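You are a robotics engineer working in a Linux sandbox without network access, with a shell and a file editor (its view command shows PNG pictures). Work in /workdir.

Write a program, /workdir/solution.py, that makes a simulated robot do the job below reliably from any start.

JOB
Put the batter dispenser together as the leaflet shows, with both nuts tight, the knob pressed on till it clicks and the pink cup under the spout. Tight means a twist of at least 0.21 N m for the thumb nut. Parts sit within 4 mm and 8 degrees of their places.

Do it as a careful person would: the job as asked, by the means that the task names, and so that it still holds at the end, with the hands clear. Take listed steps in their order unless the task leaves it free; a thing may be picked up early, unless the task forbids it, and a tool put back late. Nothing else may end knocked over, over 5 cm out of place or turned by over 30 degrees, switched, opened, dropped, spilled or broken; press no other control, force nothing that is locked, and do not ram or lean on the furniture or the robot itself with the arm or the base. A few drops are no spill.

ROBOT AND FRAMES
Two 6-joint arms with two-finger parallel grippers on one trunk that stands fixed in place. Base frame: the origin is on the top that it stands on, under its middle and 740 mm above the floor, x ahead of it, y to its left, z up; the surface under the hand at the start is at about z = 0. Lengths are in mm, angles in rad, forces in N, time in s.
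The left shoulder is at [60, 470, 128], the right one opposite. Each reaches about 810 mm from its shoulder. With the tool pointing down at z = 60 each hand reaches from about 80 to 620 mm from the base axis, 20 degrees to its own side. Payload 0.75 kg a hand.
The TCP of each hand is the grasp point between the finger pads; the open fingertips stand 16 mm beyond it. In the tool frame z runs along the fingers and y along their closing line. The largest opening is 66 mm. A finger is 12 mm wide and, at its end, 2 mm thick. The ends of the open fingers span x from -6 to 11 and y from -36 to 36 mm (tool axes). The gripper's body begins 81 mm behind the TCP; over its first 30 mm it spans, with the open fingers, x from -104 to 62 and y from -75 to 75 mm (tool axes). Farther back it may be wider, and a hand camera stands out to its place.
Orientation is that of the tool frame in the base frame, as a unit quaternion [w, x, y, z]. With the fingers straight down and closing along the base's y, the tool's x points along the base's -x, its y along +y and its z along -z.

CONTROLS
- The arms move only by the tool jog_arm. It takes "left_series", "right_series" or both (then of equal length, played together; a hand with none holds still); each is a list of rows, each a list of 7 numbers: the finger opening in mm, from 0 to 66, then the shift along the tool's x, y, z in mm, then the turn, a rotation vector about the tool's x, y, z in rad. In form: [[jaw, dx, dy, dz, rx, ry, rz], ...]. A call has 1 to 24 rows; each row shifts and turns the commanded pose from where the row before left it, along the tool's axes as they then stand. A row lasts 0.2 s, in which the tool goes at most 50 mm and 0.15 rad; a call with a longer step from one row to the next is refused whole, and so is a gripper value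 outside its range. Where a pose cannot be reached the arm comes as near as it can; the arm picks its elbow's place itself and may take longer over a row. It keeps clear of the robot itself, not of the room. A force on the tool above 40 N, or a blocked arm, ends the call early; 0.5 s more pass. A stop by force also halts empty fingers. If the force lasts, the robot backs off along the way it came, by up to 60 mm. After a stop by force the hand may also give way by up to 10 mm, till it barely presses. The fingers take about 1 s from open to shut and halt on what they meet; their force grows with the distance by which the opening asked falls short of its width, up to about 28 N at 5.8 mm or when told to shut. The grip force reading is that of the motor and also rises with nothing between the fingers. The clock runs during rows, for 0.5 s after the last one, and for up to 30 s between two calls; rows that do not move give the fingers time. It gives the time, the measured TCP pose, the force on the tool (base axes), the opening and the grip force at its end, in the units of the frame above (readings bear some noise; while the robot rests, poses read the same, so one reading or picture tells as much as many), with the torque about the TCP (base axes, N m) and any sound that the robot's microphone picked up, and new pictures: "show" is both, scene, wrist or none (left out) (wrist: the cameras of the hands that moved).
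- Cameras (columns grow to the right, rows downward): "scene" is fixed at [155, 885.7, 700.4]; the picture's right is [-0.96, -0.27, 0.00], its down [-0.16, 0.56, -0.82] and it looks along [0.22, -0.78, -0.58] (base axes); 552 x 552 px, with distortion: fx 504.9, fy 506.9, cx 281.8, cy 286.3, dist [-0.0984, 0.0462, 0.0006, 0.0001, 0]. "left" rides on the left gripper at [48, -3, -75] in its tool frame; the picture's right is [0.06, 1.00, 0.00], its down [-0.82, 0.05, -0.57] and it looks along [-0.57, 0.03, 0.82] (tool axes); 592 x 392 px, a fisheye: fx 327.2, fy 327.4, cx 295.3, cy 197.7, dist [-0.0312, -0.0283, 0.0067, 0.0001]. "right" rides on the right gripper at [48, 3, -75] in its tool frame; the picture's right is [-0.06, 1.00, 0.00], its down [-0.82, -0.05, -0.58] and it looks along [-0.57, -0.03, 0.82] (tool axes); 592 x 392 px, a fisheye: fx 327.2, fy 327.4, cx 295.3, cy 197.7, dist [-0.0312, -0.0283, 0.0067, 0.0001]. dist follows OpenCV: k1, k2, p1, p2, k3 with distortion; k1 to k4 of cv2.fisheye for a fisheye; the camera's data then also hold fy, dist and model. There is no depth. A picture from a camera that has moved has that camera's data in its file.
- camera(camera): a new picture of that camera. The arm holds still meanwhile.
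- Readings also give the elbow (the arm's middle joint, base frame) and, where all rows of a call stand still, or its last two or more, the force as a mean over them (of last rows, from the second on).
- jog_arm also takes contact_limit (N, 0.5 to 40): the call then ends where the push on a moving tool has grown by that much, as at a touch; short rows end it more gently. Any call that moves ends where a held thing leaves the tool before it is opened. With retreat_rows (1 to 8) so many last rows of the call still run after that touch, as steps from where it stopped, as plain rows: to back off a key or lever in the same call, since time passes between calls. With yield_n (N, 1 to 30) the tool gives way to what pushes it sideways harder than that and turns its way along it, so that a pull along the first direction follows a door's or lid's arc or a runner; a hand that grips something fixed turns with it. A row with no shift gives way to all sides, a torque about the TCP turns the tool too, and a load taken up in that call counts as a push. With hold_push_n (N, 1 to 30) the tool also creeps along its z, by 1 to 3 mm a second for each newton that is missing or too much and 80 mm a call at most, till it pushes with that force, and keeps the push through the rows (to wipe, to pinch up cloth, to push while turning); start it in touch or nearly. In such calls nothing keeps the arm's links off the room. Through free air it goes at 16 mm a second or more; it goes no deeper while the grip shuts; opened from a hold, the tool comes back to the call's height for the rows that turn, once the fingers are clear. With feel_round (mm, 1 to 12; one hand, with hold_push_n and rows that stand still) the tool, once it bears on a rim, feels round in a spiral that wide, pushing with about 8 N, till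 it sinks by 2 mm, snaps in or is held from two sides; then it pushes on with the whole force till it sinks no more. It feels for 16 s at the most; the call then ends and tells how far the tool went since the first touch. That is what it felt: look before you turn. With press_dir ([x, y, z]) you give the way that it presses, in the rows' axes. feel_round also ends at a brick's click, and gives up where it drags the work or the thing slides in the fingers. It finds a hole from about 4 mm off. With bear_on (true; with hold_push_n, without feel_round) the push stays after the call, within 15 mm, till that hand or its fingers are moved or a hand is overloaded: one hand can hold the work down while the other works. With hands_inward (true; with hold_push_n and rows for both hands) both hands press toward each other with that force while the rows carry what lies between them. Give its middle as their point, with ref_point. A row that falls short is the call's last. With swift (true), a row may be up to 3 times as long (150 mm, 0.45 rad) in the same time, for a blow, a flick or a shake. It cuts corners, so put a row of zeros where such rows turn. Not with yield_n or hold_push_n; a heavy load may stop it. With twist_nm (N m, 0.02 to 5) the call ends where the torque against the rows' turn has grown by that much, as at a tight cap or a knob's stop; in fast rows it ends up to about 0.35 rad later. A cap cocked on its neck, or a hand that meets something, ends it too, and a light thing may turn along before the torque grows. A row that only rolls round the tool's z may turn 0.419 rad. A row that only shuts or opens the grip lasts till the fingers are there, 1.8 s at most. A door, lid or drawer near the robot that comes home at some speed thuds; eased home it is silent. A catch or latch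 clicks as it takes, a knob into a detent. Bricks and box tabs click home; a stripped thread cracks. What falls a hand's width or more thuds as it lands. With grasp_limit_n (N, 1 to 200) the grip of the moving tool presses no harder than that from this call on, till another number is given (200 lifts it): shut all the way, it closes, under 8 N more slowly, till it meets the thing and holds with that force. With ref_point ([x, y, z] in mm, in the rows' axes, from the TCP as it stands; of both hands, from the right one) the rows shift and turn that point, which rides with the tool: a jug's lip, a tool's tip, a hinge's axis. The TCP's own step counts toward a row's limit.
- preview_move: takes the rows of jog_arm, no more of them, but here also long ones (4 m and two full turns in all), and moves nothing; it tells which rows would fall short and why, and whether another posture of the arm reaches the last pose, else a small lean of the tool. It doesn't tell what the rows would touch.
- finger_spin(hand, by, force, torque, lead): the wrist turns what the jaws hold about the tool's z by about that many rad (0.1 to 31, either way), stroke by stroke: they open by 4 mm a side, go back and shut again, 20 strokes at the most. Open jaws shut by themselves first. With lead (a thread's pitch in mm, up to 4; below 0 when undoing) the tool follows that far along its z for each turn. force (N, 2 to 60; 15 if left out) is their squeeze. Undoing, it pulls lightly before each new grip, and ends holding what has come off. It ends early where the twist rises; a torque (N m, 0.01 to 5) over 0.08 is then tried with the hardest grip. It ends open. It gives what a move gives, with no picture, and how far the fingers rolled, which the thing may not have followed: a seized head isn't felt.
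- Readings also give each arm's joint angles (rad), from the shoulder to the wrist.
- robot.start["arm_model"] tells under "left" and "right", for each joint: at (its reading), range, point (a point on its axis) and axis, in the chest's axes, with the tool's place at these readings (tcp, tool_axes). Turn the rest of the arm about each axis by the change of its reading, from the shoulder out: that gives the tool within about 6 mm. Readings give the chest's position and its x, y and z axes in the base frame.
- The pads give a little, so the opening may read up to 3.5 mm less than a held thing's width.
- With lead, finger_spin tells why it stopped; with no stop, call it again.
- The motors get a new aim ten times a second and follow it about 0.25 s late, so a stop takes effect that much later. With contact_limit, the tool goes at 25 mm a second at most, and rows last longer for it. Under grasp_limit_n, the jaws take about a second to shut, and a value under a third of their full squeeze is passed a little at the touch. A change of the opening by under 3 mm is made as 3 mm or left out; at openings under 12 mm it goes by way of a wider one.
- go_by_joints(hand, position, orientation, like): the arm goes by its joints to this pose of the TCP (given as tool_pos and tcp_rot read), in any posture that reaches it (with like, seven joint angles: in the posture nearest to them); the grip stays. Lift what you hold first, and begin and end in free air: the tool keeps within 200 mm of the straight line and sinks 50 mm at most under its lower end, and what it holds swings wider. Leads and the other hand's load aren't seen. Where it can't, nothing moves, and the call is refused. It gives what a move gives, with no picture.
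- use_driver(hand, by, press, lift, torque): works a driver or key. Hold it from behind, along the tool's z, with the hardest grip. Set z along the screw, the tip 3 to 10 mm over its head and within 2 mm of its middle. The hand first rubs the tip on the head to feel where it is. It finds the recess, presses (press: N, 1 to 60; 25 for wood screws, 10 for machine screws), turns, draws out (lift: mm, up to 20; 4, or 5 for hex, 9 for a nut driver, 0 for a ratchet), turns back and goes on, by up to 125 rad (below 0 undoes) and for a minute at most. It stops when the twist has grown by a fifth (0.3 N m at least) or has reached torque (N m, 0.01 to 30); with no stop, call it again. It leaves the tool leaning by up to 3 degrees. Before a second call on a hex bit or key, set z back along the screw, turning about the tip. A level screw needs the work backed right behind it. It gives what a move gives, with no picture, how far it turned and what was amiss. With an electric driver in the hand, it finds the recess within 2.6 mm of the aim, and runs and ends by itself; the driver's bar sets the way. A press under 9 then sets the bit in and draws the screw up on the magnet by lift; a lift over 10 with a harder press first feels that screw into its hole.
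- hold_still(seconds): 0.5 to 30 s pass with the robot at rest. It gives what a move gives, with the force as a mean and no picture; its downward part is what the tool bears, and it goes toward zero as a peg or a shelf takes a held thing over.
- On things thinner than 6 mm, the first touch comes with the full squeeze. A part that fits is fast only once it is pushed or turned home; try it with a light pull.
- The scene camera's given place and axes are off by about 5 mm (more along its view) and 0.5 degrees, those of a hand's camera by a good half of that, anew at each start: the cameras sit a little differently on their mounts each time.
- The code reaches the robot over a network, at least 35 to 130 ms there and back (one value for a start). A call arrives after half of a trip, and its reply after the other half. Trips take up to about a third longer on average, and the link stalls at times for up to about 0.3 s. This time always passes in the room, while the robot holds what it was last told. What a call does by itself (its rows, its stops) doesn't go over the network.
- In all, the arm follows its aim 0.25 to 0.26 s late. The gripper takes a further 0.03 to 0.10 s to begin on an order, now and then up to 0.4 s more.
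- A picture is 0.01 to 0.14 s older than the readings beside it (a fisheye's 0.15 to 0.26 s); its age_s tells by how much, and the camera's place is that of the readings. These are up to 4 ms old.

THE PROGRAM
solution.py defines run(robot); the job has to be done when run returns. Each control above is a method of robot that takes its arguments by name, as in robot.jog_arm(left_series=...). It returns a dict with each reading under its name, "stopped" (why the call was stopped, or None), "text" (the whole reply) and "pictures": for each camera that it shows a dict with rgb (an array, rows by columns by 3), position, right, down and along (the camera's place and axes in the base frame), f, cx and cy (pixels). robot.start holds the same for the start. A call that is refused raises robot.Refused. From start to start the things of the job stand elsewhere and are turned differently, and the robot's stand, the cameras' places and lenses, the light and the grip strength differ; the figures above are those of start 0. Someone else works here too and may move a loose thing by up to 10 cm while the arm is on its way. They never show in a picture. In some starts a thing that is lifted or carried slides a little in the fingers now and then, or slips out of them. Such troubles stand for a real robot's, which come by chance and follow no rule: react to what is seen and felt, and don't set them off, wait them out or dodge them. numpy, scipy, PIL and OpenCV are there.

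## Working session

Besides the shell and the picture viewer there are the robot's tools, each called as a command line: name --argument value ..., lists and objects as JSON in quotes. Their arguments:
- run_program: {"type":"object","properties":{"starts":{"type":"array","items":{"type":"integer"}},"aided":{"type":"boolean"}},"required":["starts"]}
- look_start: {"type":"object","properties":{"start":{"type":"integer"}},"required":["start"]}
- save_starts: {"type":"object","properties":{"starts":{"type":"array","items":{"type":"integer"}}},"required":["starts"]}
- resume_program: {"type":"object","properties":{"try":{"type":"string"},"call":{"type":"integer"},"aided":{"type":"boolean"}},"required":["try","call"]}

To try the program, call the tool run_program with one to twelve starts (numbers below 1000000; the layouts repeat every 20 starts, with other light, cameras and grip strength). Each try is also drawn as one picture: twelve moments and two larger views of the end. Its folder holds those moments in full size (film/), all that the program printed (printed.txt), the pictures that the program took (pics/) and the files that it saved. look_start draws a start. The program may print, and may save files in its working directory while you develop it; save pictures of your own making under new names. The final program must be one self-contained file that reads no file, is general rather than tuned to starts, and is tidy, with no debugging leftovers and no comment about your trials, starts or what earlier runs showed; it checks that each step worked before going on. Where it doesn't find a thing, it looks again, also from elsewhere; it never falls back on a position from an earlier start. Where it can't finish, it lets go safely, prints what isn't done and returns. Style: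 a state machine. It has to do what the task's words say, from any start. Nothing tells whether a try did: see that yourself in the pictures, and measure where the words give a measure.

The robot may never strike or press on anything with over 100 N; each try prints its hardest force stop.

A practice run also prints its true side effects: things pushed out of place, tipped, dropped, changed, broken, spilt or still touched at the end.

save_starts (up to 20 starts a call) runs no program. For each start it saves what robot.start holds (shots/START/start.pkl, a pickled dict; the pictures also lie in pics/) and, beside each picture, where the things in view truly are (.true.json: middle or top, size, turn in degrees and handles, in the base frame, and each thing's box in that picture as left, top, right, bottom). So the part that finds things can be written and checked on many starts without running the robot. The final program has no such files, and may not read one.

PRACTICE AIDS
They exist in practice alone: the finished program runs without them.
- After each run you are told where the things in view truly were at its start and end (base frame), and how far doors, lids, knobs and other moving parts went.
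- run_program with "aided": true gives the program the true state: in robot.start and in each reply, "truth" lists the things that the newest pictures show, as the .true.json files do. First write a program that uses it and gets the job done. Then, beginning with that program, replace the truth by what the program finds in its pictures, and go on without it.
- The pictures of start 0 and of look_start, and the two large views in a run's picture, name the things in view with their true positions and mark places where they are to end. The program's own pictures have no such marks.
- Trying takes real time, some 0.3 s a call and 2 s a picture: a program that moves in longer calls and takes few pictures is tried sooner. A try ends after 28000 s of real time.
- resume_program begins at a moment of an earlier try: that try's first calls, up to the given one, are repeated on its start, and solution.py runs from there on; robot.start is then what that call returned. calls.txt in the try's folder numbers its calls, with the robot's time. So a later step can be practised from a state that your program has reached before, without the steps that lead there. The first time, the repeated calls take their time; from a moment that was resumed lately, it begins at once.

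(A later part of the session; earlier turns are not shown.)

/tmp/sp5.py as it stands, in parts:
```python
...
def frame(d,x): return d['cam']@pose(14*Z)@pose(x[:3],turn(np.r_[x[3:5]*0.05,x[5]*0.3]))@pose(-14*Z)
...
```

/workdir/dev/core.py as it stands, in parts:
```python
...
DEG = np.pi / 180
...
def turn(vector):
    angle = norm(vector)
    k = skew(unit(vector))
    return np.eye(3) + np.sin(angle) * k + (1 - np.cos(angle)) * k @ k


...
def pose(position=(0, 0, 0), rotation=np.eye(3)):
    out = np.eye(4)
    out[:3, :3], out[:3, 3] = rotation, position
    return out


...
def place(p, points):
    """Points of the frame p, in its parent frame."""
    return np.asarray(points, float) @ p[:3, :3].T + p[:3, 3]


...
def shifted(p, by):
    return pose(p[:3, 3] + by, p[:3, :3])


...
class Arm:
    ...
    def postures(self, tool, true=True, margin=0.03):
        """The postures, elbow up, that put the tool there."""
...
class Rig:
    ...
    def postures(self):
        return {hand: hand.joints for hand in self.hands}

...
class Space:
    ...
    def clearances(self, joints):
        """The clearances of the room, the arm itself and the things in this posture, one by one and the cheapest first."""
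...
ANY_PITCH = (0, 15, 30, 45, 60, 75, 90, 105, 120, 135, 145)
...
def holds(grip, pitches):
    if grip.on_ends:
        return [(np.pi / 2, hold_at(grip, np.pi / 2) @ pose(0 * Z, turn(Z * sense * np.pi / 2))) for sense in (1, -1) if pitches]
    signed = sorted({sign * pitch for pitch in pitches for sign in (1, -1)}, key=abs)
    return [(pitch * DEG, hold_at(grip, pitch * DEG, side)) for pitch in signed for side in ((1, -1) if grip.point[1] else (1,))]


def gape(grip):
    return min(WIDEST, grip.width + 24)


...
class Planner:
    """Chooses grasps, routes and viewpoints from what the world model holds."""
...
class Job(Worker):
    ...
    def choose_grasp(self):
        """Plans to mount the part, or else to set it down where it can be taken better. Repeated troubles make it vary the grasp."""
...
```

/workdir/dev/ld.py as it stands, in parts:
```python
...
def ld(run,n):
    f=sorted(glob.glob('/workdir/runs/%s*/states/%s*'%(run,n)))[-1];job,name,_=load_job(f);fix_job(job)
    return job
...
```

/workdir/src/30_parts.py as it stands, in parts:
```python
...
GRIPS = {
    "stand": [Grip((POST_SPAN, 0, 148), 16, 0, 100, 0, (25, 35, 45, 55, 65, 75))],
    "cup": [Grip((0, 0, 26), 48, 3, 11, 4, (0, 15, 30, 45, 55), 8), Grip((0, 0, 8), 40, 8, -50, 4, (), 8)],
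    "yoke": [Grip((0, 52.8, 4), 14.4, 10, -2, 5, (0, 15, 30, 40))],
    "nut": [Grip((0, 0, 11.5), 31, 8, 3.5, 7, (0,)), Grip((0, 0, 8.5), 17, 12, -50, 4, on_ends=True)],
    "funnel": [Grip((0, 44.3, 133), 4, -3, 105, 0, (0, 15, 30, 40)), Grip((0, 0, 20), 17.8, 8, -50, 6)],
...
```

```bash
cd /workdir; grep -n -A12 "def spins" src/30_parts.py; cat > /tmp/t1.py <<'E'
exec(open('/workdir/dev/ld.py').read())
import time
j=ld('063_start1318','1243_choose_grasp')
p=j.part;pl=j.planner;f=p.frame
grip=GRIPS['spring'][2]
for hand in j.rig.hands:
    space=pl.space(hand,gape(grip),[p],True,[place(f,p.skin)])
    for pitch,hold in holds(grip,ANY_PITCH):
        for a in np.arange(0,360,5):
            tool=shifted(f@pose(0*Z,turn(Z*a*DEG))@hold,2*Z)
            if tool[2,2]<-0.15 and tool[0,2]<0:
                qs=hand.postures(tool,margin=0.08)
                for q in qs: print(hand.name,np.round(tool[:3,2],2),np.round(tool[:3,0],2),np.round(q,2),np.round(list(space.clearances(q)),1))
E
OMP_NUM_THREADS=1 python3 /tmp/t1.py
```

```text
right [-0.3 -0.  -1. ] [ 1.   0.1 -0.3] [ 0.9  1.   0.6  0.2  1.7 -2.4] [  1.1  63.1 412.1  14.8  -0.4   2.6 -32.7  50. ]
right [-0.3 -0.  -1. ] [ 1.   0.1 -0.3] [ 0.9  1.   0.6 -3.  -1.7  0.8] [  1.1  63.1 412.1  14.8  -0.4   2.6 -32.7  50. ]
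right [-0.2 -0.  -1. ] [ 1.   0.1 -0.2] [ 0.9  0.9  0.8  0.1  1.6 -2.3] [  1.7  63.7 410.6  47.3   6.    0.9 -32.7  50. ]
right [-0.1 -0.  -1. ] [ 1.   0.1 -0.1] [ 0.9  0.9  0.9  0.1  1.5 -2.3] [  2.4  64.4 397.7  66.6   7.2  -0.8 -32.7  50. ]
right [-0.3 -0.  -1. ] [-1.  -0.1  0.3] [0.9 1.  0.6 0.2 1.7 0.8] [  2.4  64.4 412.1  87.4  -0.4   0.7   6.9  50. ]
right [-0.3 -0.  -1. ] [-1.  -0.1  0.3] [ 0.9  1.   0.6 -3.  -1.7 -2.4] [  2.4  64.4 412.1  87.4  -0.4   0.7   6.9  50. ]
right [-0.2 -0.  -1. ] [-1.  -0.1  0.2] [0.9 0.9 0.8 0.1 1.6 0.8] [  2.6  64.6 410.6  87.4   6.   -0.6   2.5  50. ]
right [-0.1 -0.  -1. ] [-1.  -0.1  0.1] [0.9 0.9 0.9 0.1 1.5 0.8] [  2.8  64.8 397.7  87.4   7.2  -2.2  -8.5  50. ]
```

```bash
cd /workdir; cat src/86_skills.py; cat dev/stub.py; cat dev/stub_drop.py
```

```text
# ----------------------------------------------------------------------------- skills

# The left hand's places (x, y, heading in degrees) for looking over the board, and over the rest of the table.
LOOKOUTS = ((210, 390, -90), (170, 150, -30), (330, 110, -70), (290, 260, 10), (410, 280, -50), (470, 400, -95))
FURTHER_LOOKOUTS = ((470, 170, -10), (300, 330, 60), (200, 260, -150), (110, 270, -100))
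JOINT_FRICTION = 6.0


class Worker:
    """Looks at parts, takes them and sets them down."""

    def __init__(self, robot):
        self.world, self.board = World(), Part("board")
        self.rig, self.finder = Rig(robot, self.world), Finder(self.world, self.board)
        self.planner = Planner(self.rig, self.board)

    def load(self, hand):
        return next((part for part in self.world.parts if part.holder is hand), None)

    def gets_to(self, hand, goal, jaw, make_way=True):
        """Travels to a posture if there is a free route, sending the other hand home if it is empty and in the way."""
        route, other = self.planner.space(hand, max(jaw, hand.opening)).route(hand.joints, goal), self.rig.other(hand)
        if route is None:
            in_way = make_way and not self.load(other) and travel(other.joints, other.home) > 40
            return in_way and self.gets_to(other, other.home, other.jaw, False) and self.gets_to(hand, goal, jaw, False)
        hand.jaw, hand.trail = jaw, [hand.joints] + route
        self.rig.move({hand: route})
        hand.recall_command()
        return True

    def go(self, hand, goal, jaw=None):
        if not self.gets_to(hand, goal, hand.jaw if jaw is None else jaw):
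            raise Trouble("no free route for the %s hand" % hand.name)

    def reach(self, hand, tool, jaw=None):
        goal = min(hand.postures(tool), key=discomfort, default=None)
        if goal is None:
            raise Trouble("a pose is out of reach")
        self.go(hand, goal, jaw)

    def park(self, *hands):
        for hand in hands:
            if travel(hand.joints, hand.home) > 40:
                self.go(hand, hand.home)

    def look_round(self, lookouts, variant):
        """Pictures of the table, from places that change with the variant."""
        views, swerve = [], turn(Z * 2.4 * variant) @ X * min(variant, 1)
        self.park(*self.rig.hands)
        for hand in self.rig.hands:
            for x, y, yaw in lookouts:
                tool = pose((x + 30 * swerve[0], (y + 30 * swerve[1]) * hand.side, 290), facing((yaw + 15 * swerve[0]) * hand.side * DEG))
                space = self.planner.space(hand, WIDEST)
                paths = (space.along([shifted(tool, rise * Z)], 25) for rise in (0, 45, 80))
                if any(path and self.gets_to(hand, path[0], WIDEST) for path in paths):
                    views.append(self.rig.picture(hand))
            self.park(hand)
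        return views

    def watch(self, hands, focus, parts, avoid=(), **options):
        """Takes one of the free hands to where it sees the parts well; returns that hand, or None."""
        choices = {hand: self.planner.viewpoint(hand, focus, parts, avoid, **options) for hand in hands}
        hand = max(hands, key=lambda each: choices[each][0])
        score, posture = choices[hand]
        return hand if score > 0 and self.gets_to(hand, posture, WIDEST) else None

    def close_looks(self, part):
        """Pictures of a part from two sides; where none is free, the hands are cleared and look from farther off."""
        views, near = [], max(140, 2.2 * part.reach)
        for _ in range(3):
            hand = self.watch(self.rig.hands, part.centre(), [part], [view.eye for view in views], radius=part.reach,
                              distances=(near, near + 45, near + 110), slopes=(20, 32, 45, 60))
            if hand:
                views.append(self.rig.picture(hand))
            else:
                self.park(*self.rig.hands)
                near += 50
            if len(views) == 2:
                break
        return views

    def inspect(self, part):
        """Makes sure from near how a part lies; tells whether it is there."""
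        views = self.close_looks(part)
        found = bool(views) and self.finder.refind(views, part)
        if found:
            saved, support = self.world.snapshot(), self.world.support(views, part)[0]
            self.level(part)
            self.world.fit(views, [part])
            log("   levelled %.2f -> %.2f" % (support, self.world.support(views, part)[0]))
            if self.world.support(views, part)[0] < support - 0.3:
                self.world.restore(saved, views)
            debug_views(self, views, [part])
        return found

    def seek(self, views, part):
        """Looks from near at the places that have the colour of a part which the views did not make out."""
        for _, spot in self.finder.spots(views, part, 2):
            if part.frame is None:
                self.world.put(part, resting(part, spot + Z * self.finder.floor(spot)), spread(5, 5, 0.1))
                if not self.inspect(part):
                    self.world.lose(part)

    def level(self, part):
        """A part that stands nearly on end on one floor stands quite on end."""
        up = np.sign(part.frame[2, 2])
        foot = place(part.frame, part.skin[up * part.skin[:, 2] < (up * part.skin[:, 2]).min() + 1])
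        if part.name == "stand":
            if lean(part.frame) < 2 * DEG:
                self.world.put(part, levelled(part.frame), spread(2, 0.2, 0.0007, 0.01))
        elif part.name in SMALL and abs(part.frame[2, 2]) > np.cos(12 * DEG) and abs(self.finder.floor(foot) - foot[:, 2].mean()).max() < 4:
            spot = np.r_[part.centre()[:2], self.finder.floor(foot).max()]
            self.world.put(part, resting(part, spot, np.diag([1, up, up])), spread(1, 0.5, 0.002))
        elif part.name != "yoke":
            self.world.put(part, righted(part.frame), spread(1, 1, 0.01))

    def follow(self, views, parts, near, far=None):
        """Refits parts of which the first may have moved a little, or else by more; returns its support, 0 if it is not seen."""
        fits = []
        for doubt, searches in ((near, (5,)), (far, (24, 4))):
            if doubt is not None and max([support for support, _ in fits], default=0) < CLEARLY_SEEN:
                saved = self.world.snapshot()
                self.world.loosen(parts[0], doubt)
                self.world.fit(views, parts, searches=searches)
                support, count = self.world.support(views, parts[0])
                log("   follow", parts[0].name, searches[0], round(support, 2), count, np.array([100 * self.world.support([v], p)[0] for p in parts for v in views]).round())
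                debug_views(self, views, parts)
                if support > parts[0].least_support() and count > 12:
                    fits.append((support - 0.002 * searches[0], self.world.snapshot()))
                self.world.restore(saved, views)
        if not fits:
            return 0.0
        support, snapshot = max(fits, key=lambda fit: fit[0])
        self.world.restore(snapshot, views)
        return support

    def look(self, hands):
        return [self.rig.picture(hand) for hand in hands]

    def grips(self, hand, part):
        return max(part.grip.width - 6, 0.8) < hand.opening < part.grip.width + 4

    def close_in(self, part, hand, hold):
        """Brings the open fingers round a part, looking at it on the way."""
        rig = self.rig
        self.reach(hand, backed(part.frame @ hold, APPROACH), gape(part.grip))
        for distance in (22, 5):
            before = part.centre()
            seen = self.follow(self.look([hand]), [part], spread(1, 0.3, 0.003, 0.005), spread(8, 0.5, 0.005, 0.05))
            if not seen or norm(part.centre() - before) > 7:
                raise Trouble("the %s is not where it was" % part.name)
            tool = part.frame @ hold
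            rig.settle(hand, backed(tool, max(distance, min(norm(hand.now()[:3, 3] - tool[:3, 3]) - 8, 35))), tolerance=1.5, tries=4)
            rig.glide(hand, backed(tool, distance))
        if rig.settle(hand, tool, part.grip.depth * Z) > 4:
            raise Trouble("the fingers do not get round the %s" % part.name)

    def grasp(self, part, hand, hold):
        self.park(self.rig.other(hand))
        self.close_in(part, hand, hold)
        self.rig.set_jaws([hand], 0, part.grip.force)
        log("   grip opening %.1f" % hand.opening)
        if not self.grips(hand, part):
            raise Trouble("the fingers missed the %s" % part.name)
        frame = inverse(hand.now()) @ part.frame
        self.world.put(part, shifted(frame, -Y * (frame @ hold)[1, 3]), spread(0.5, 0.5, 0.01, 0.01), hand)

    def follow_load(self, part, eyes, others=()):
        """Refits a held part, and the things near it, from new pictures."""
        views = self.look(eyes)
        if part.name == "spring":
            self.finder.find_coils(views[0], part, 0.05)
        if not self.grips(part.holder, part) or not self.follow(views, [part, *others], spread(1, 1, 0.03, 0.01), spread(4, 4, 0.15, 0.05)):
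            raise Trouble("the %s has slipped" % part.name)
        log("   in hand", describe(part.frame))
        return views

    def refind_load(self, part):
        """Looks with both hands how a part now sits in the fingers; tells whether they see it."""
        hand, before = part.holder, part.frame
        at, pads = hand.now() @ before, place(hand.now(), part.grip.depth * Z)
        eye = self.watch([self.rig.other(hand)], place(at, part.middle), [part], [place(hand.now(), hand.mount[:3, 3])], radius=part.reach)
        views = self.look(filter(None, (hand, eye)))
        if part.name == "spring" and any(self.finder.find_coils(views[0], part, tilt) > 0.62 for tilt in (0.05, 0.25, 0.25)):
            return True
        turns = [hand.now()[:3, 1] * angle for angle in range(-60, 61, 12)] + [hand.now()[:3, 0] * angle for angle in (-22, -11, 11, 22)]
        guesses = [(-0.002 * norm(vector), turned(at, turn(vector * DEG), pads)) for vector in turns]
        found = self.finder.choose(views, part, guesses, (24, 8, 4))
        self.world.put(part, inverse(hand.now()) @ part.frame if found else before, spread(1, 1, 0.02, 0.02), hand)
        return bool(found)

    def let_go(self, hand, opening):
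        """Opens the fingers and draws them back."""
        part = self.load(hand)
        if part:
            self.world.put(part, hand.now() @ part.frame, spread(1, 1, 0.02, 0.01))
        self.rig.set_jaws([hand], opening)
        self.withdraw(hand)

    def retreat(self, hand, shifts, stride):
        """Makes the first of some short moves that ends with room round the hand, or else the roomiest."""
        space, gaps = self.planner.space(hand), []
        for shift in shifts:
            joints = hand.posture_near(shifted(hand.now(), shift), hand.joints, margin=0.05)
            gaps.append(min(space.gap(joints), 4) if joints is not None and abs(joints - hand.joints).max() < 1 else -np.inf)
        if max(gaps) > -np.inf:
            self.rig.glide(hand, shifted(hand.now(), shifts[np.argmax(gaps)]), stride)

    def withdraw(self, hand):
        self.retreat(hand, [-share * APPROACH * hand.now()[:3, 2] for share in (1, 0.75, 0.55)], 10)

    def rise(self, hand, height):
        self.retreat(hand, [share * height * Z for share in (1, 0.7, 0.4)], 15)

    def lower(self, part, mouth, seat, guided=0.0, enough=-2.5, hardest=12.0):
        """Lowers a held part from mouth toward seat till it bears, or till its height over the seat is small enough.
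        Below the height guided, the part is left to find its own way sideways."""
        hand, last = part.holder, -np.inf
        foot, span = part.frame[:3, 3], max(mouth[2, 3] - seat[2, 3], 1.0)
        for _ in range(40):
            here, push = place(hand.now(), foot), max(-hand.strain(foot)[2], hand.force[2] - JOINT_FRICTION)
            height = here[2] - seat[2, 3]
            log("     lower h %.1f push %.1f off" % (height, push), (here - blend(seat, mouth, np.clip(height / span, 0, 1))[:3, 3])[:2], hand.force)
            if height < enough or push > 1.45 * hardest or (push > min(hardest, 3.5 if height < 2 else 7) and last - height < 0.7):
                break
            step = min(3.5 if height > span - 3 else np.clip((height - 3) / 2, 3, 14), max(1.2 * hardest - max(push, 0), 1.5))
            at = blend(seat, mouth, np.clip((height - step) / span, 0, 1))
            at[2, 3], last = here[2] - step, height
            if height < guided:
                at[:2, 3] += np.clip(here - at[:3, 3], -1.5, 1.5)[:2]
            self.rig.move({hand: [hand.correction(at @ inverse(part.frame), foot, 0.05, 0.9)]}, 10, free=False)

    def stand_on_board(self, part, rest):
        """Sets a held part down in a resting pose."""
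        hand = part.holder
        self.reach(hand, shifted(rest, LIFT * Z) @ inverse(part.frame))
        self.follow([self.rig.picture(hand)], [part, self.board], spread(1, 1, 0.03, 0.01), spread(4, 4, 0.15, 0.05))
        self.rig.glide(hand, shifted(rest, 9 * Z) @ inverse(part.frame))
        self.rig.settle(hand, shifted(rest, 5 * Z) @ inverse(part.frame), part.frame[:3, 3], 1.5, 0.03, 5)
        self.lower(part, shifted(rest, 5 * Z), rest)
        self.let_go(hand, release_gape(part.grip))

    def carry(self, stand, frames, holds):
        """Takes the stand through its poses, a post in each hand. Where a shoulder cannot keep it lifted, that end is dragged."""
        rig, last = self.rig, stand.frame
        for hand, hold in holds.items():
            self.close_in(stand, hand, hold)
        rig.set_jaws(rig.hands, 0)
        if not all(self.grips(hand, stand) for hand in rig.hands):
            raise Trouble("the fingers missed the posts")
        holds = {hand: inverse(stand.frame) @ hand.now() for hand in rig.hands}
        unloaded = {hand: hand.drift.copy() for hand in rig.hands}
        try:
            rig.move({hand: hand.path_through([shifted(hand.now(), TAKE_UP * Z)]) for hand in rig.hands}, 9)
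            for frame, height in [(frame, CARRIED) for frame in (frames[0], *frames)] + [(frames[-1], -5)]:
                tools = {hand: frame @ inverse(last) @ hand.now() for hand in rig.hands}
                for hand, tool in tools.items():
                    tool[2, 3] = min((frame @ holds[hand])[2, 3] + height, hand.now()[2, 3] + hand.spare_lift())
                rig.move({hand: hand.path_through([tool]) for hand, tool in tools.items()}, 7)
                last, misses = frame, np.array([(hand.now() - frame @ hold)[:3, 3] for hand, hold in holds.items()])
                log("   slide", describe(last), insets(self.board, last), misses.ravel(), [hand.force for hand in rig.hands], np.array([(hand.command-hand.joints)[1]*1e3 for hand in rig.hands]))
                self.world.put(stand, shifted(frame, misses.mean(0) * [1, 1, 0]), spread(4, 1, 0.005, 0.03))
                if norm(misses[:, :2]).max() > 18:
                    raise Trouble("the stand does not come along")
        finally:
            for hand in rig.hands:
                hand.drift = unloaded[hand]
            rig.relax(*rig.hands)
        log("   carried", [((hand.now() - last @ hold)[:3, 3], hand.force, hand.opening) for hand, hold in holds.items()])
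        rig.set_jaws(rig.hands, gape(stand.grip))
        for hand in rig.hands:
            self.withdraw(hand)


import sys;sys.path.insert(0,'/workdir/dev')
from core import *
def run(robot):
    dev_run(robot,lambda j,s:j.counts['troubles',len(j.mounted)]>6)
import sys;sys.path.insert(0,'/workdir/dev')
from core import *
def run(robot):
    arm_drops(4)
    dev_run(robot,lambda j,s:j.counts['troubles',len(j.mounted)]>7)
```

```bash
cd /workdir; cat > /tmp/t1.py <<'E'
exec(open('/workdir/dev/ld.py').read())
import time
old=Planner.best
for run,st in (('063_start1318','1243_choose_grasp'),('063_start1307','1425_choose_grasp')):
  for d in (2,4):
    j=ld(run,st)
    Planner.best=staticmethod(lambda space,options,margins:old(space,options,np.array(margins)-d))
    t=time.time()
    try: print(run,d,j.choose_grasp(),j.plan.grip,np.round((j.part.frame@j.plan.hold)[:3],2))
    except Trouble as e: print(run,d,e)
    print(time.time()-t)
E
OMP_NUM_THREADS=1 python3 /tmp/t1.py
```

```text
063_start1318 2 there is no way to take the spring
10.518767833709717
063_start1318 4 there is no way to take the spring
10.905809164047241
063_start1307 2 there is no way to take the knob
0.3296020030975342
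063_start1307 4 there is no way to take the knob
0.3386564254760742
```

run_program --starts '[2020,2021,2022,2028,2029,2031,2032,2033]'

```text
start 2020: the program ran to its end; ended at 1449 s after 802 calls; force stops 0; side effects: none; picture: runs/064_start2020/film.png
truly, at the start (base frame, mm): dispenser stand middle [322.0, 4.0, 103.0], turned 93.0 degrees; small pink cup middle [471.0, -59.0, 27.0], turned 132.0 degrees; funnel yoke middle [351.0, 313.0, 28.0], turned 0.0 degrees; batter funnel middle [162.0, -200.0, 40.0], turned -90.0 degrees; valve rod middle [466.0, -157.0, 105.0], turned -90.0 degrees; valve spring middle [431.0, -118.0, 26.0], turned 123.0 degrees; funnel lid middle [264.0, -330.0, 27.0], turned -40.0 degrees; thumb nut middle [196.0, 155.0, 14.0], turned 111.0 degrees; thumb nut middle [440.0, 85.0, 21.0], turned 120.0 degrees; valve knob middle [424.0, 220.0, 25.0], turned -105.0 degrees; dispenser board middle [366.0, 28.0, 20.0], turned -90.0 degrees; dispenser leaflet middle [646.0, 339.0, 133.0], turned -89.0 degrees
truly, at the end (base frame, mm): dispenser stand middle [324.0, 5.0, 103.0], turned 94.0 degrees; small pink cup middle [324.0, 6.0, 53.0], turned -166.0 degrees; funnel yoke middle [324.0, 5.0, 176.0], turned -86.0 degrees; batter funnel middle [324.0, 5.0, 151.0], turned 120.0 degrees; valve rod middle [324.0, 6.0, 177.0], turned -71.0 degrees; funnel lid middle [325.0, 6.0, 226.0], turned -142.0 degrees; thumb nut middle [330.0, -90.0, 188.0], turned -174.0 degrees; thumb nut middle [318.0, 99.0, 188.0], turned 8.0 degrees; valve knob middle [323.0, 7.0, 273.0], turned -148.0 degrees; steamer cloth middle [472.0, -535.0, 27.0], its own corners [[395.0, -482.0, 3.0], [361.0, -587.0, 2.0],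 [506.0, -607.0, 0.0], [500.0, -397.0, 47.0]], 25% lying open; dispenser leaflet middle [646.0, 339.0, 133.0], turned -89.0 degrees
Trouble in pick: the spring is not where it was
Twist measured on the nuts: 0.41 and 0.40 N m.
The dispenser is put together.

start 2021: the program ran to its end; ended at 1602 s after 944 calls; force stops 0; side effects: none; picture: runs/064_start2021/film.png
truly, at the start (base frame, mm): dispenser stand middle [523.0, -98.0, 97.0], turned -2.0 degrees; small pink cup middle [243.0, -313.0, 27.0], turned 55.0 degrees; funnel yoke middle [351.0, 213.0, 28.0], turned 0.0 degrees; batter funnel middle [486.0, -364.0, 80.0], turned 130.0 degrees; valve rod middle [466.0, -257.0, 105.0], turned -90.0 degrees; valve spring middle [339.0, -93.0, 26.0], turned 66.0 degrees; funnel lid middle [256.0, -132.0, 27.0], turned -94.0 degrees; thumb nut middle [163.0, -16.0, 9.0], turned -113.0 degrees; thumb nut middle [431.0, 7.0, 21.0], turned 170.0 degrees; valve knob middle [307.0, 104.0, 25.0], turned 103.0 degrees; dispenser board middle [366.0, -72.0, 20.0], turned -90.0 degrees; dispenser leaflet middle [638.0, 228.0, 133.0], turned -90.0 degrees
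truly, at the end (base frame, mm): dispenser stand middle [365.0, -28.0, 103.0], turned -65.0 degrees; small pink cup middle [364.0, -29.0, 53.0], turned 65.0 degrees; funnel yoke middle [365.0, -29.0, 176.0], turned 116.0 degrees; batter funnel middle [365.0, -28.0, 151.0], turned 175.0 degrees; funnel lid middle [365.0, -26.0, 226.0], turned -94.0 degrees; thumb nut middle [406.0, -114.0, 188.0], turned -173.0 degrees; thumb nut middle [324.0, 58.0, 188.0], turned 142.0 degrees; valve knob middle [364.0, -26.0, 273.0], turned 128.0 degrees; steamer cloth middle [473.0, -635.0, 27.0], its own corners [[395.0, -582.0, 3.0], [362.0, -687.0, 2.0], [506.0, -706.0, 0.0], [500.0, -497.0, 47.0]], 25% lying open
Trouble in insert: the yoke does not go on
Twist measured on the nuts: 0.40 and 0.40 N m.
The dispenser is put together.

start 2022: the program ran to its end; ended at 1844 s after 1031 calls; force stops 0; side effects: none; picture: runs/064_start2022/film.png
truly, at the start (base frame, mm): dispenser stand middle [282.0, 102.0, 97.0], turned 178.0 degrees; small pink cup middle [256.0, -97.0, 27.0], turned -90.0 degrees; funnel yoke middle [351.0, 363.0, 28.0], turned 0.0 degrees; batter funnel middle [489.0, -233.0, 80.0], turned 127.0 degrees; valve rod middle [466.0, -107.0, 105.0], turned -90.0 degrees; valve spring middle [517.0, -117.0, 26.0], turned 20.0 degrees; funnel lid middle [344.0, -223.0, 27.0], turned 115.0 degrees; thumb nut middle [236.0, 259.0, 21.0], turned 111.0 degrees; thumb nut middle [501.0, 245.0, 21.0], turned -72.0 degrees; valve knob middle [476.0, 157.0, 25.0], turned 36.0 degrees; dispenser board middle [366.0, 78.0, 20.0], turned -90.0 degrees; dispenser leaflet middle [638.0, 378.0, 133.0], turned -90.0 degrees
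truly, at the end (base frame, mm): dispenser stand middle [289.0, 44.0, 103.0], turned -88.0 degrees; small pink cup middle [289.0, 44.0, 53.0], turned -59.0 degrees; funnel yoke middle [288.0, 44.0, 176.0], turned -88.0 degrees; batter funnel middle [289.0, 45.0, 151.0], turned 153.0 degrees; valve rod middle [289.0, 45.0, 177.0], turned -65.0 degrees; funnel lid middle [290.0, 45.0, 226.0], turned 10.0 degrees; thumb nut middle [292.0, -51.0, 188.0], turned -2.0 degrees; thumb nut middle [285.0, 139.0, 188.0], turned -113.0 degrees; valve knob middle [289.0, 44.0, 273.0], turned 8.0 degrees; steamer cloth middle [472.0, -485.0, 27.0], its own corners [[395.0, -432.0, 3.0], [361.0, -537.0, 2.0], [506.0, -557.0, 0.0], [500.0, -347.0, 47.0]], 25% lying open; purple puto pack middle [146.0, -635.0, 23.0], turned 3.0 degrees; dispenser leaflet middle [638.0, 378.0, 133.0], turned -90.0 degrees
Trouble in insert: the yoke does not go on
Trouble in insert: the yoke does not go on
Trouble in insert: the yoke does not go on
Trouble in pick: the funnel has slipped
Trouble in pick: the funnel has slipped
Trouble in pick: the funnel has slipped
Twist measured on the nuts: 0.39 and 0.42 N m.
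The dispenser is put together.

start 2028: the program ran to its end; ended at 1593 s after 898 calls; force stops 0; side effects: none; picture: runs/064_start2028/film.png
truly, at the start (base frame, mm): dispenser stand middle [496.0, 11.0, 97.0], turned -174.0 degrees; small pink cup middle [258.0, -24.0, 27.0], turned 142.0 degrees; funnel yoke middle [351.0, 313.0, 28.0], turned 0.0 degrees; batter funnel middle [448.0, -314.0, 80.0], turned -140.0 degrees; valve rod middle [466.0, -157.0, 105.0], turned -90.0 degrees; valve spring middle [198.0, -200.0, 14.0], turned -50.0 degrees; funnel lid middle [235.0, -292.0, 27.0], turned 116.0 degrees; thumb nut middle [220.0, 148.0, 21.0], turned -167.0 degrees; thumb nut middle [411.0, 217.0, 21.0], turned -155.0 degrees; valve knob middle [361.0, 121.0, 25.0], turned -29.0 degrees; dispenser board middle [366.0, 28.0, 20.0], turned -90.0 degrees; dispenser leaflet middle [645.0, 342.0, 133.0], turned -91.0 degrees
truly, at the end (base frame, mm): dispenser stand middle [302.0, -25.0, 103.0], turned -105.0 degrees; small pink cup middle [302.0, -26.0, 53.0], turned 152.0 degrees; funnel yoke middle [302.0, -25.0, 176.0], turned -105.0 degrees; batter funnel middle [302.0, -24.0, 151.0], turned -125.0 degrees; valve rod middle [302.0, -24.0, 177.0], turned -69.0 degrees; funnel lid middle [303.0, -24.0, 226.0], turned -102.0 degrees; thumb nut middle [327.0, 67.0, 188.0], turned -148.0 degrees; thumb nut middle [278.0, -117.0, 188.0], turned 120.0 degrees; valve knob middle [302.0, -23.0, 273.0], turned -46.0 degrees; steamer cloth middle [472.0, -535.0, 27.0], its own corners [[395.0, -482.0, 3.0], [361.0, -587.0, 2.0], [506.0, -607.0, 0.0], [500.0, -397.0, 47.0]], 25% lying open; dispenser leaflet middle [645.0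, 342.0, 133.0], turned -91.0 degrees
Twist measured on the nuts: 0.40 and 0.39 N m.
The dispenser is put together.

start 2029: the program ran to its end; ended at 1537 s after 864 calls; force stops 0; side effects: none; picture: runs/064_start2029/film.png
truly, at the start (base frame, mm): dispenser stand middle [265.0, -103.0, 97.0], turned -174.0 degrees; small pink cup middle [453.0, -51.0, 27.0], turned -68.0 degrees; funnel yoke middle [351.0, 213.0, 28.0], turned 0.0 degrees; batter funnel middle [486.0, -358.0, 80.0], turned 158.0 degrees; valve rod middle [466.0, -257.0, 105.0], turned -90.0 degrees; valve spring middle [438.0, -194.0, 26.0], turned -12.0 degrees; funnel lid middle [254.0, -260.0, 27.0], turned 135.0 degrees; thumb nut middle [158.0, 114.0, 9.0], turned -156.0 degrees; thumb nut middle [361.0, 8.0, 21.0], turned 57.0 degrees; valve knob middle [386.0, 95.0, 25.0], turned -18.0 degrees; dispenser board middle [366.0, -72.0, 20.0], turned -90.0 degrees; dispenser leaflet middle [638.0, 228.0, 133.0], turned -90.0 degrees
truly, at the end (base frame, mm): dispenser stand middle [303.0, -51.0, 103.0], turned 103.0 degrees; small pink cup middle [302.0, -52.0, 53.0], turned -39.0 degrees; funnel yoke middle [303.0, -51.0, 176.0], turned -77.0 degrees; batter funnel middle [304.0, -51.0, 151.0], turned -171.0 degrees; valve rod middle [304.0, -51.0, 177.0], turned -59.0 degrees; funnel lid middle [304.0, -50.0, 226.0], turned -105.0 degrees; thumb nut middle [281.0, 41.0, 188.0], turned -170.0 degrees; thumb nut middle [325.0, -143.0, 188.0], turned -90.0 degrees; valve knob middle [304.0, -51.0, 273.0], turned 11.0 degrees; steamer cloth middle [472.0, -635.0, 27.0], its own corners [[395.0, -582.0, 3.0], [361.0, -687.0, 2.0], [506.0, -707.0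, 0.0], [500.0, -497.0, 47.0]], 25% lying open; dispenser board middle [366.0, -72.0, 20.0], turned -90.0 degrees
Twist measured on the nuts: 0.38 and 0.39 N m.
The dispenser is put together.

start 2031: the program ran to its end; ended at 1791 s after 1069 calls; force stops 0; side effects: none; picture: runs/064_start2031/film.png
truly, at the start (base frame, mm): dispenser stand middle [283.0, -18.0, 103.0], turned -102.0 degrees; small pink cup middle [210.0, -192.0, 27.0], turned 66.0 degrees; funnel yoke middle [351.0, 313.0, 28.0], turned 0.0 degrees; batter funnel middle [417.0, -310.0, 80.0], turned -23.0 degrees; valve rod middle [466.0, -157.0, 105.0], turned -90.0 degrees; valve spring middle [541.0, 25.0, 7.0], turned -91.0 degrees; funnel lid middle [215.0, -322.0, 27.0], turned -14.0 degrees; thumb nut middle [179.0, 180.0, 9.0], turned -87.0 degrees; thumb nut middle [443.0, 93.0, 21.0], turned 144.0 degrees; valve knob middle [301.0, 208.0, 25.0], turned 145.0 degrees; dispenser board middle [366.0, 28.0, 20.0], turned -90.0 degrees; dispenser leaflet middle [643.0, 325.0, 133.0], turned -91.0 degrees
truly, at the end (base frame, mm): dispenser stand middle [284.0, -16.0, 103.0], turned -102.0 degrees; small pink cup middle [284.0, -16.0, 53.0], turned 19.0 degrees; funnel yoke middle [284.0, -17.0, 176.0], turned -102.0 degrees; batter funnel middle [285.0, -16.0, 151.0], turned -17.0 degrees; valve rod middle [285.0, -17.0, 177.0], turned -62.0 degrees; funnel lid middle [286.0, -17.0, 226.0], turned 129.0 degrees; thumb nut middle [265.0, -110.0, 188.0], turned 126.0 degrees; thumb nut middle [303.0, 77.0, 188.0], turned 106.0 degrees; valve knob middle [286.0, -18.0, 273.0], turned 105.0 degrees; steamer cloth middle [473.0, -535.0, 27.0],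 its own corners [[395.0, -482.0, 3.0], [362.0, -587.0, 2.0], [506.0, -606.0, 0.0], [500.0, -397.0, 47.0]], 25% lying open; dispenser leaflet middle [643.0, 325.0, 133.0], turned -91.0 degrees
Trouble in insert: the funnel has slipped
Trouble in insert: the funnel has slipped
Trouble in insert: the funnel has slipped
Trouble in insert: the spring does not go on
Trouble in insert: the spring does not go on
Trouble in insert: the spring does not go on
Trouble in insert: the spring does not go on
Trouble in pick: the knob is not where it was
Twist measured on the nuts: 0.41 and 0.42 N m.
The dispenser is put together.

start 2032: the program ran to its end; ended at 1727 s after 948 calls; force stops 0; side effects: none; picture: runs/064_start2032/film.png
truly, at the start (base frame, mm): dispenser stand middle [510.0, -16.0, 97.0], turned 2.0 degrees; small pink cup middle [212.0, -40.0, 27.0], turned -7.0 degrees; funnel yoke middle [351.0, 313.0, 28.0], turned 0.0 degrees; batter funnel middle [428.0, -303.0, 80.0], turned -132.0 degrees; valve rod middle [466.0, -157.0, 105.0], turned -90.0 degrees; valve spring middle [300.0, -347.0, 26.0], turned -26.0 degrees; funnel lid middle [207.0, -298.0, 27.0], turned -169.0 degrees; thumb nut middle [179.0, 251.0, 9.0], turned 105.0 degrees; thumb nut middle [278.0, 200.0, 21.0], turned 45.0 degrees; valve knob middle [503.0, 248.0, 25.0], turned 54.0 degrees; dispenser board middle [366.0, 28.0, 20.0], turned -90.0 degrees; dispenser leaflet middle [638.0, 328.0, 133.0], turned -90.0 degrees
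truly, at the end (base frame, mm): dispenser stand middle [336.0, -3.0, 103.0], turned 87.0 degrees; small pink cup middle [334.0, -2.0, 53.0], turned -15.0 degrees; funnel yoke middle [336.0, -3.0, 176.0], turned -93.0 degrees; batter funnel middle [337.0, -2.0, 151.0], turned -91.0 degrees; funnel lid middle [337.0, -3.0, 226.0], turned 146.0 degrees; thumb nut middle [331.0, -97.0, 188.0], turned -48.0 degrees; thumb nut middle [340.0, 92.0, 188.0], turned 33.0 degrees; valve knob middle [337.0, -3.0, 273.0], turned 23.0 degrees; steamer cloth middle [472.0, -535.0, 27.0], its own corners [[395.0, -482.0, 3.0], [361.0, -587.0, 2.0], [506.0, -607.0, 0.0], [500.0, -397.0, 47.0]], 25% lying open; dispenser leaflet middle [638.0, 328.0, 133.0], turned -90.0 degrees
Trouble in pick: the nut is not where it was
Trouble in approach: the lid has slipped
Twist measured on the nuts: 0.38 and 0.41 N m.
The dispenser is put together.

start 2033: the simulator could not run this start; take another
```

```bash
cd /workdir; ls runs | grep 064; ls -la runs/064_start2033 2>/dev/null | head; ls runs/064_start2020 runs/064_start2020/film; tail -5 runs/064_start2020/printed.txt
```

```text
064_start2020
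064_start2021
064_start2022
064_start2028
064_start2029
064_start2031
064_start2032
064_start2033
total 204
drwxr-xr-x   4 agent agent   4096 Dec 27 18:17 .
drwxr-xr-x 218 agent agent  12288 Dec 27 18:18 ..
drwxr-xr-x   2 agent agent  32768 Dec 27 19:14 .link
drwxr-xr-x   2 agent agent  12288 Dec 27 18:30 pics
-rw-r--r--   1 agent agent    295 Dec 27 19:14 printed.txt
-rw-r--r--   1 agent agent 137604 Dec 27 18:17 solution.py
runs/064_start2020:
calls.txt
film
film.png
pics
printed.txt
solution.py

runs/064_start2020/film:
00_0s.png
01_38s.png
02_107s.png
03_174s.png
04_246s.png
05_341s.png
06_471s.png
07_647s.png
08_843s.png
09_1048s.png
10_1240s.png
11_1449s.png
Trouble in pick: the spring is not where it was
Twist measured on the nuts: 0.41 and 0.40 N m.
The dispenser is put together.
```

View /workdir/runs/064_start2031/film.png

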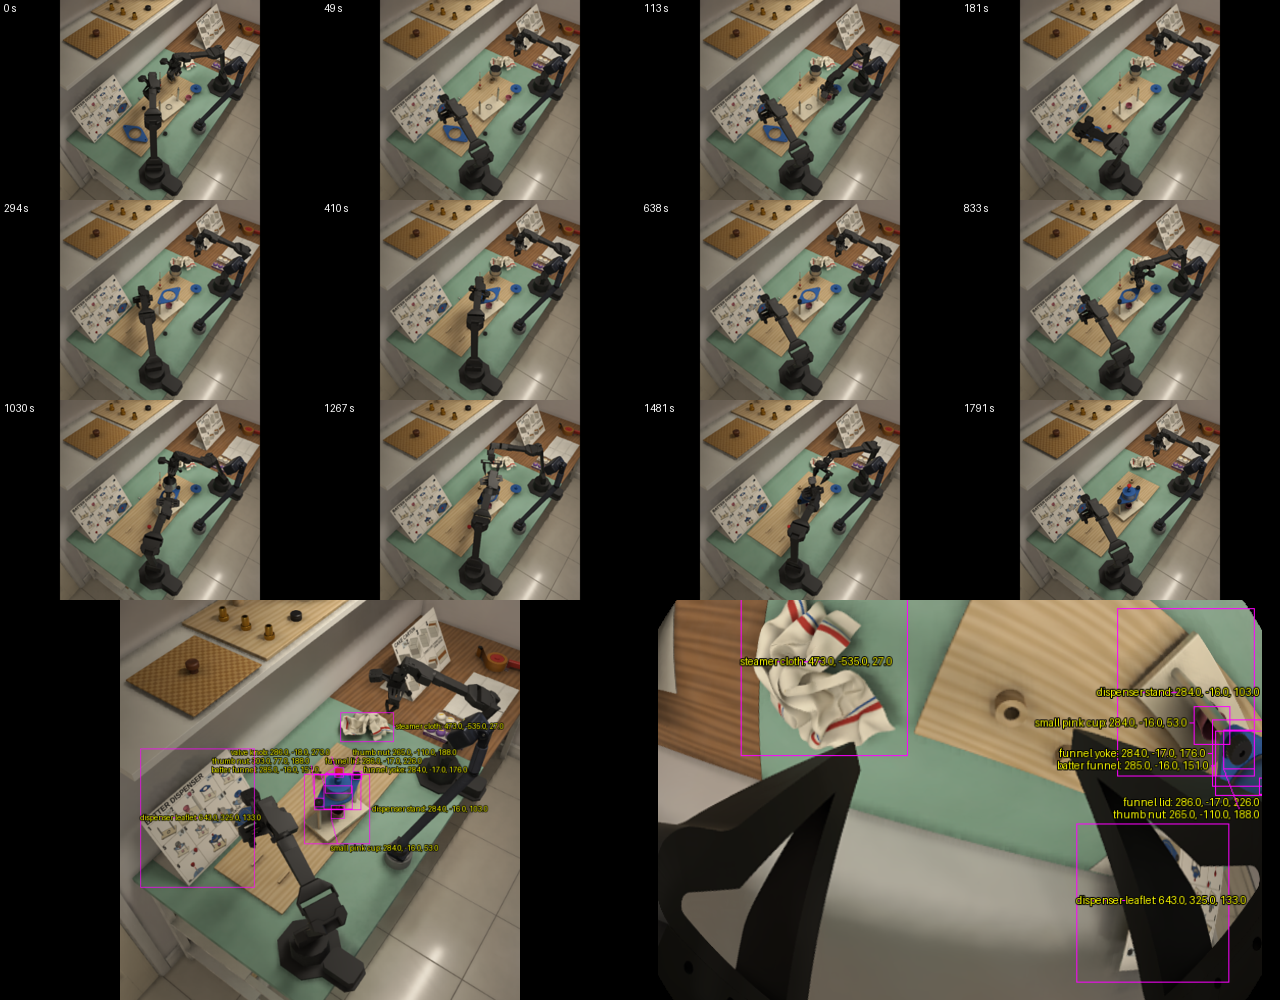

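```bash
cd /workdir/runs/064_start2033; cat printed.txt; ls -la --time-style=full-iso pics | sort -k7 | tail -6; ls .link | wc -l; ls -lat --time-style=full-iso .link | head -20; for d in ../064_start20*; do echo $d $(stat -c %y $d/printed.txt); done
```

```text
Trouble in pick: the cup is not where it was
Trouble in stroke: a turn was stopped: stopped in row 17 (right hand): the held thing left the tool; the commanded pose is now the measured one
Trouble in search_guide: the nut is not in sight
Trouble in choose_grasp: there is no way to take the nut
-rw-r--r-- 1 agent agent    276 1970-01-01 00:00:00.000000000 +0000 523_left.json
-rw-r--r-- 1 agent agent 244404 1970-01-01 00:00:00.000000000 +0000 523_left.png
-rw-r--r-- 1 agent agent    276 1970-01-01 00:00:00.000000000 +0000 526_left.json
-rw-r--r-- 1 agent agent 243063 1970-01-01 00:00:00.000000000 +0000 526_left.png
drwxr-xr-x 4 agent agent   4096 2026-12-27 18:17:47.272519289 +0000 ..
drwxr-xr-x 2 agent agent  12288 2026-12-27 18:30:05.450916872 +0000 .
956
total 3860
drwxr-xr-x 2 agent agent 32768 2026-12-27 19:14:57.535123714 +0000 .
-rw-r--r-- 1 agent agent  2112 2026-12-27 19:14:57.535123714 +0000 call477
-rw-r--r-- 1 agent agent    61 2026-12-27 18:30:04.724727080 +0000 call476
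-rw-r--r-- 1 agent agent  2483 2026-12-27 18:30:03.088089061 +0000 call475
-rw-r--r-- 1 agent agent    61 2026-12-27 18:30:01.993878541 +0000 call474
-rw-r--r-- 1 agent agent  2565 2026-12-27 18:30:00.092554322 +0000 call473
-rw-r--r-- 1 agent agent    61 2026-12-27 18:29:57.131423425 +0000 call472
-rw-r--r-- 1 agent agent  1419 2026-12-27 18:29:56.253572107 +0000 call471
-rw-r--r-- 1 agent agent  3279 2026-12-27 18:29:54.235141260 +0000 call470
-rw-r--r-- 1 agent agent    62 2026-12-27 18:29:52.995653103 +0000 call469
-rw-r--r-- 1 agent agent  2499 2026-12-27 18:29:51.491273821 +0000 call468
-rw-r--r-- 1 agent agent    61 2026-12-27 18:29:48.711483959 +0000 call467
-rw-r--r-- 1 agent agent  3303 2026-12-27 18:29:46.675311815 +0000 call466
-rw-r--r-- 1 agent agent    61 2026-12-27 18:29:45.604868009 +0000 call465
-rw-r--r-- 1 agent agent  1645 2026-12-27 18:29:44.194918758 +0000 call464
-rw-r--r-- 1 agent agent    61 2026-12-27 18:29:41.885129967 +0000 call463
-rw-r--r-- 1 agent agent  2490 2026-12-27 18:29:40.436697588 +0000 call462
-rw-r--r-- 1 agent agent    61 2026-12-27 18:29:39.567541993 +0000 call461
-rw-r--r-- 1 agent agent  2066 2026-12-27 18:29:37.736553253 +0000 call460
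../064_start2020 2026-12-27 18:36:38.164573352 +0000
../064_start2021 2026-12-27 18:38:36.948579031 +0000
../064_start2022 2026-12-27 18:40:24.228672022 +0000
../064_start2028 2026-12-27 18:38:08.268577660 +0000
../064_start2029 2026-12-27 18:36:56.800574243 +0000
../064_start2031 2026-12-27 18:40:39.660584897 +0000
../064_start2032 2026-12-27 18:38:56.520893967 +0000
../064_start2033 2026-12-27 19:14:57.488683274 +0000
```

```bash
cd /workdir/runs/064_start2033; ls pics/*.png | xargs -n1 basename | sort -n | tail -48 | tr '\n' ' '; python3 - <<'E'
import cv2,glob,os,numpy as np
fs=sorted(glob.glob('pics/*.png'),key=lambda f:int(os.path.basename(f).split('_')[0]))[-42:]
for k,chunk in enumerate((fs[:12],fs[12:24],fs[-12:])):
    ims=[]
    for f in chunk:
        im=cv2.imread(f);im=cv2.resize(im,(480,318));cv2.putText(im,os.path.basename(f),(5,20),0,0.6,(0,255,255),2);ims.append(im)
    cv2.imwrite('/tmp/m%d.png'%k,np.vstack([np.hstack(ims[i:i+3]) for i in range(0,12,3)]))
E
```

```text
399_right.png 401_right.png 417_left.png 419_left.png 421_left.png 423_left.png 425_left.png 427_left.png 430_right.png 432_right.png 435_right.png 437_right.png 439_right.png 441_right.png 446_right.png 449_right.png 451_right.png 454_right.png 457_right.png 459_left.png 464_left.png 466_left.png 468_left.png 470_left.png 472_left.png 474_left.png 476_left.png 479_left.png 481_left.png 484_right.png 486_right.png 489_right.png 491_right.png 493_right.png 495_right.png 497_right.png 500_right.png 502_right.png 506_right.png 508_right.png 510_left.png 512_left.png 514_left.png 516_left.png 518_right.png 521_left.png 523_left.png 526_left.png 
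```

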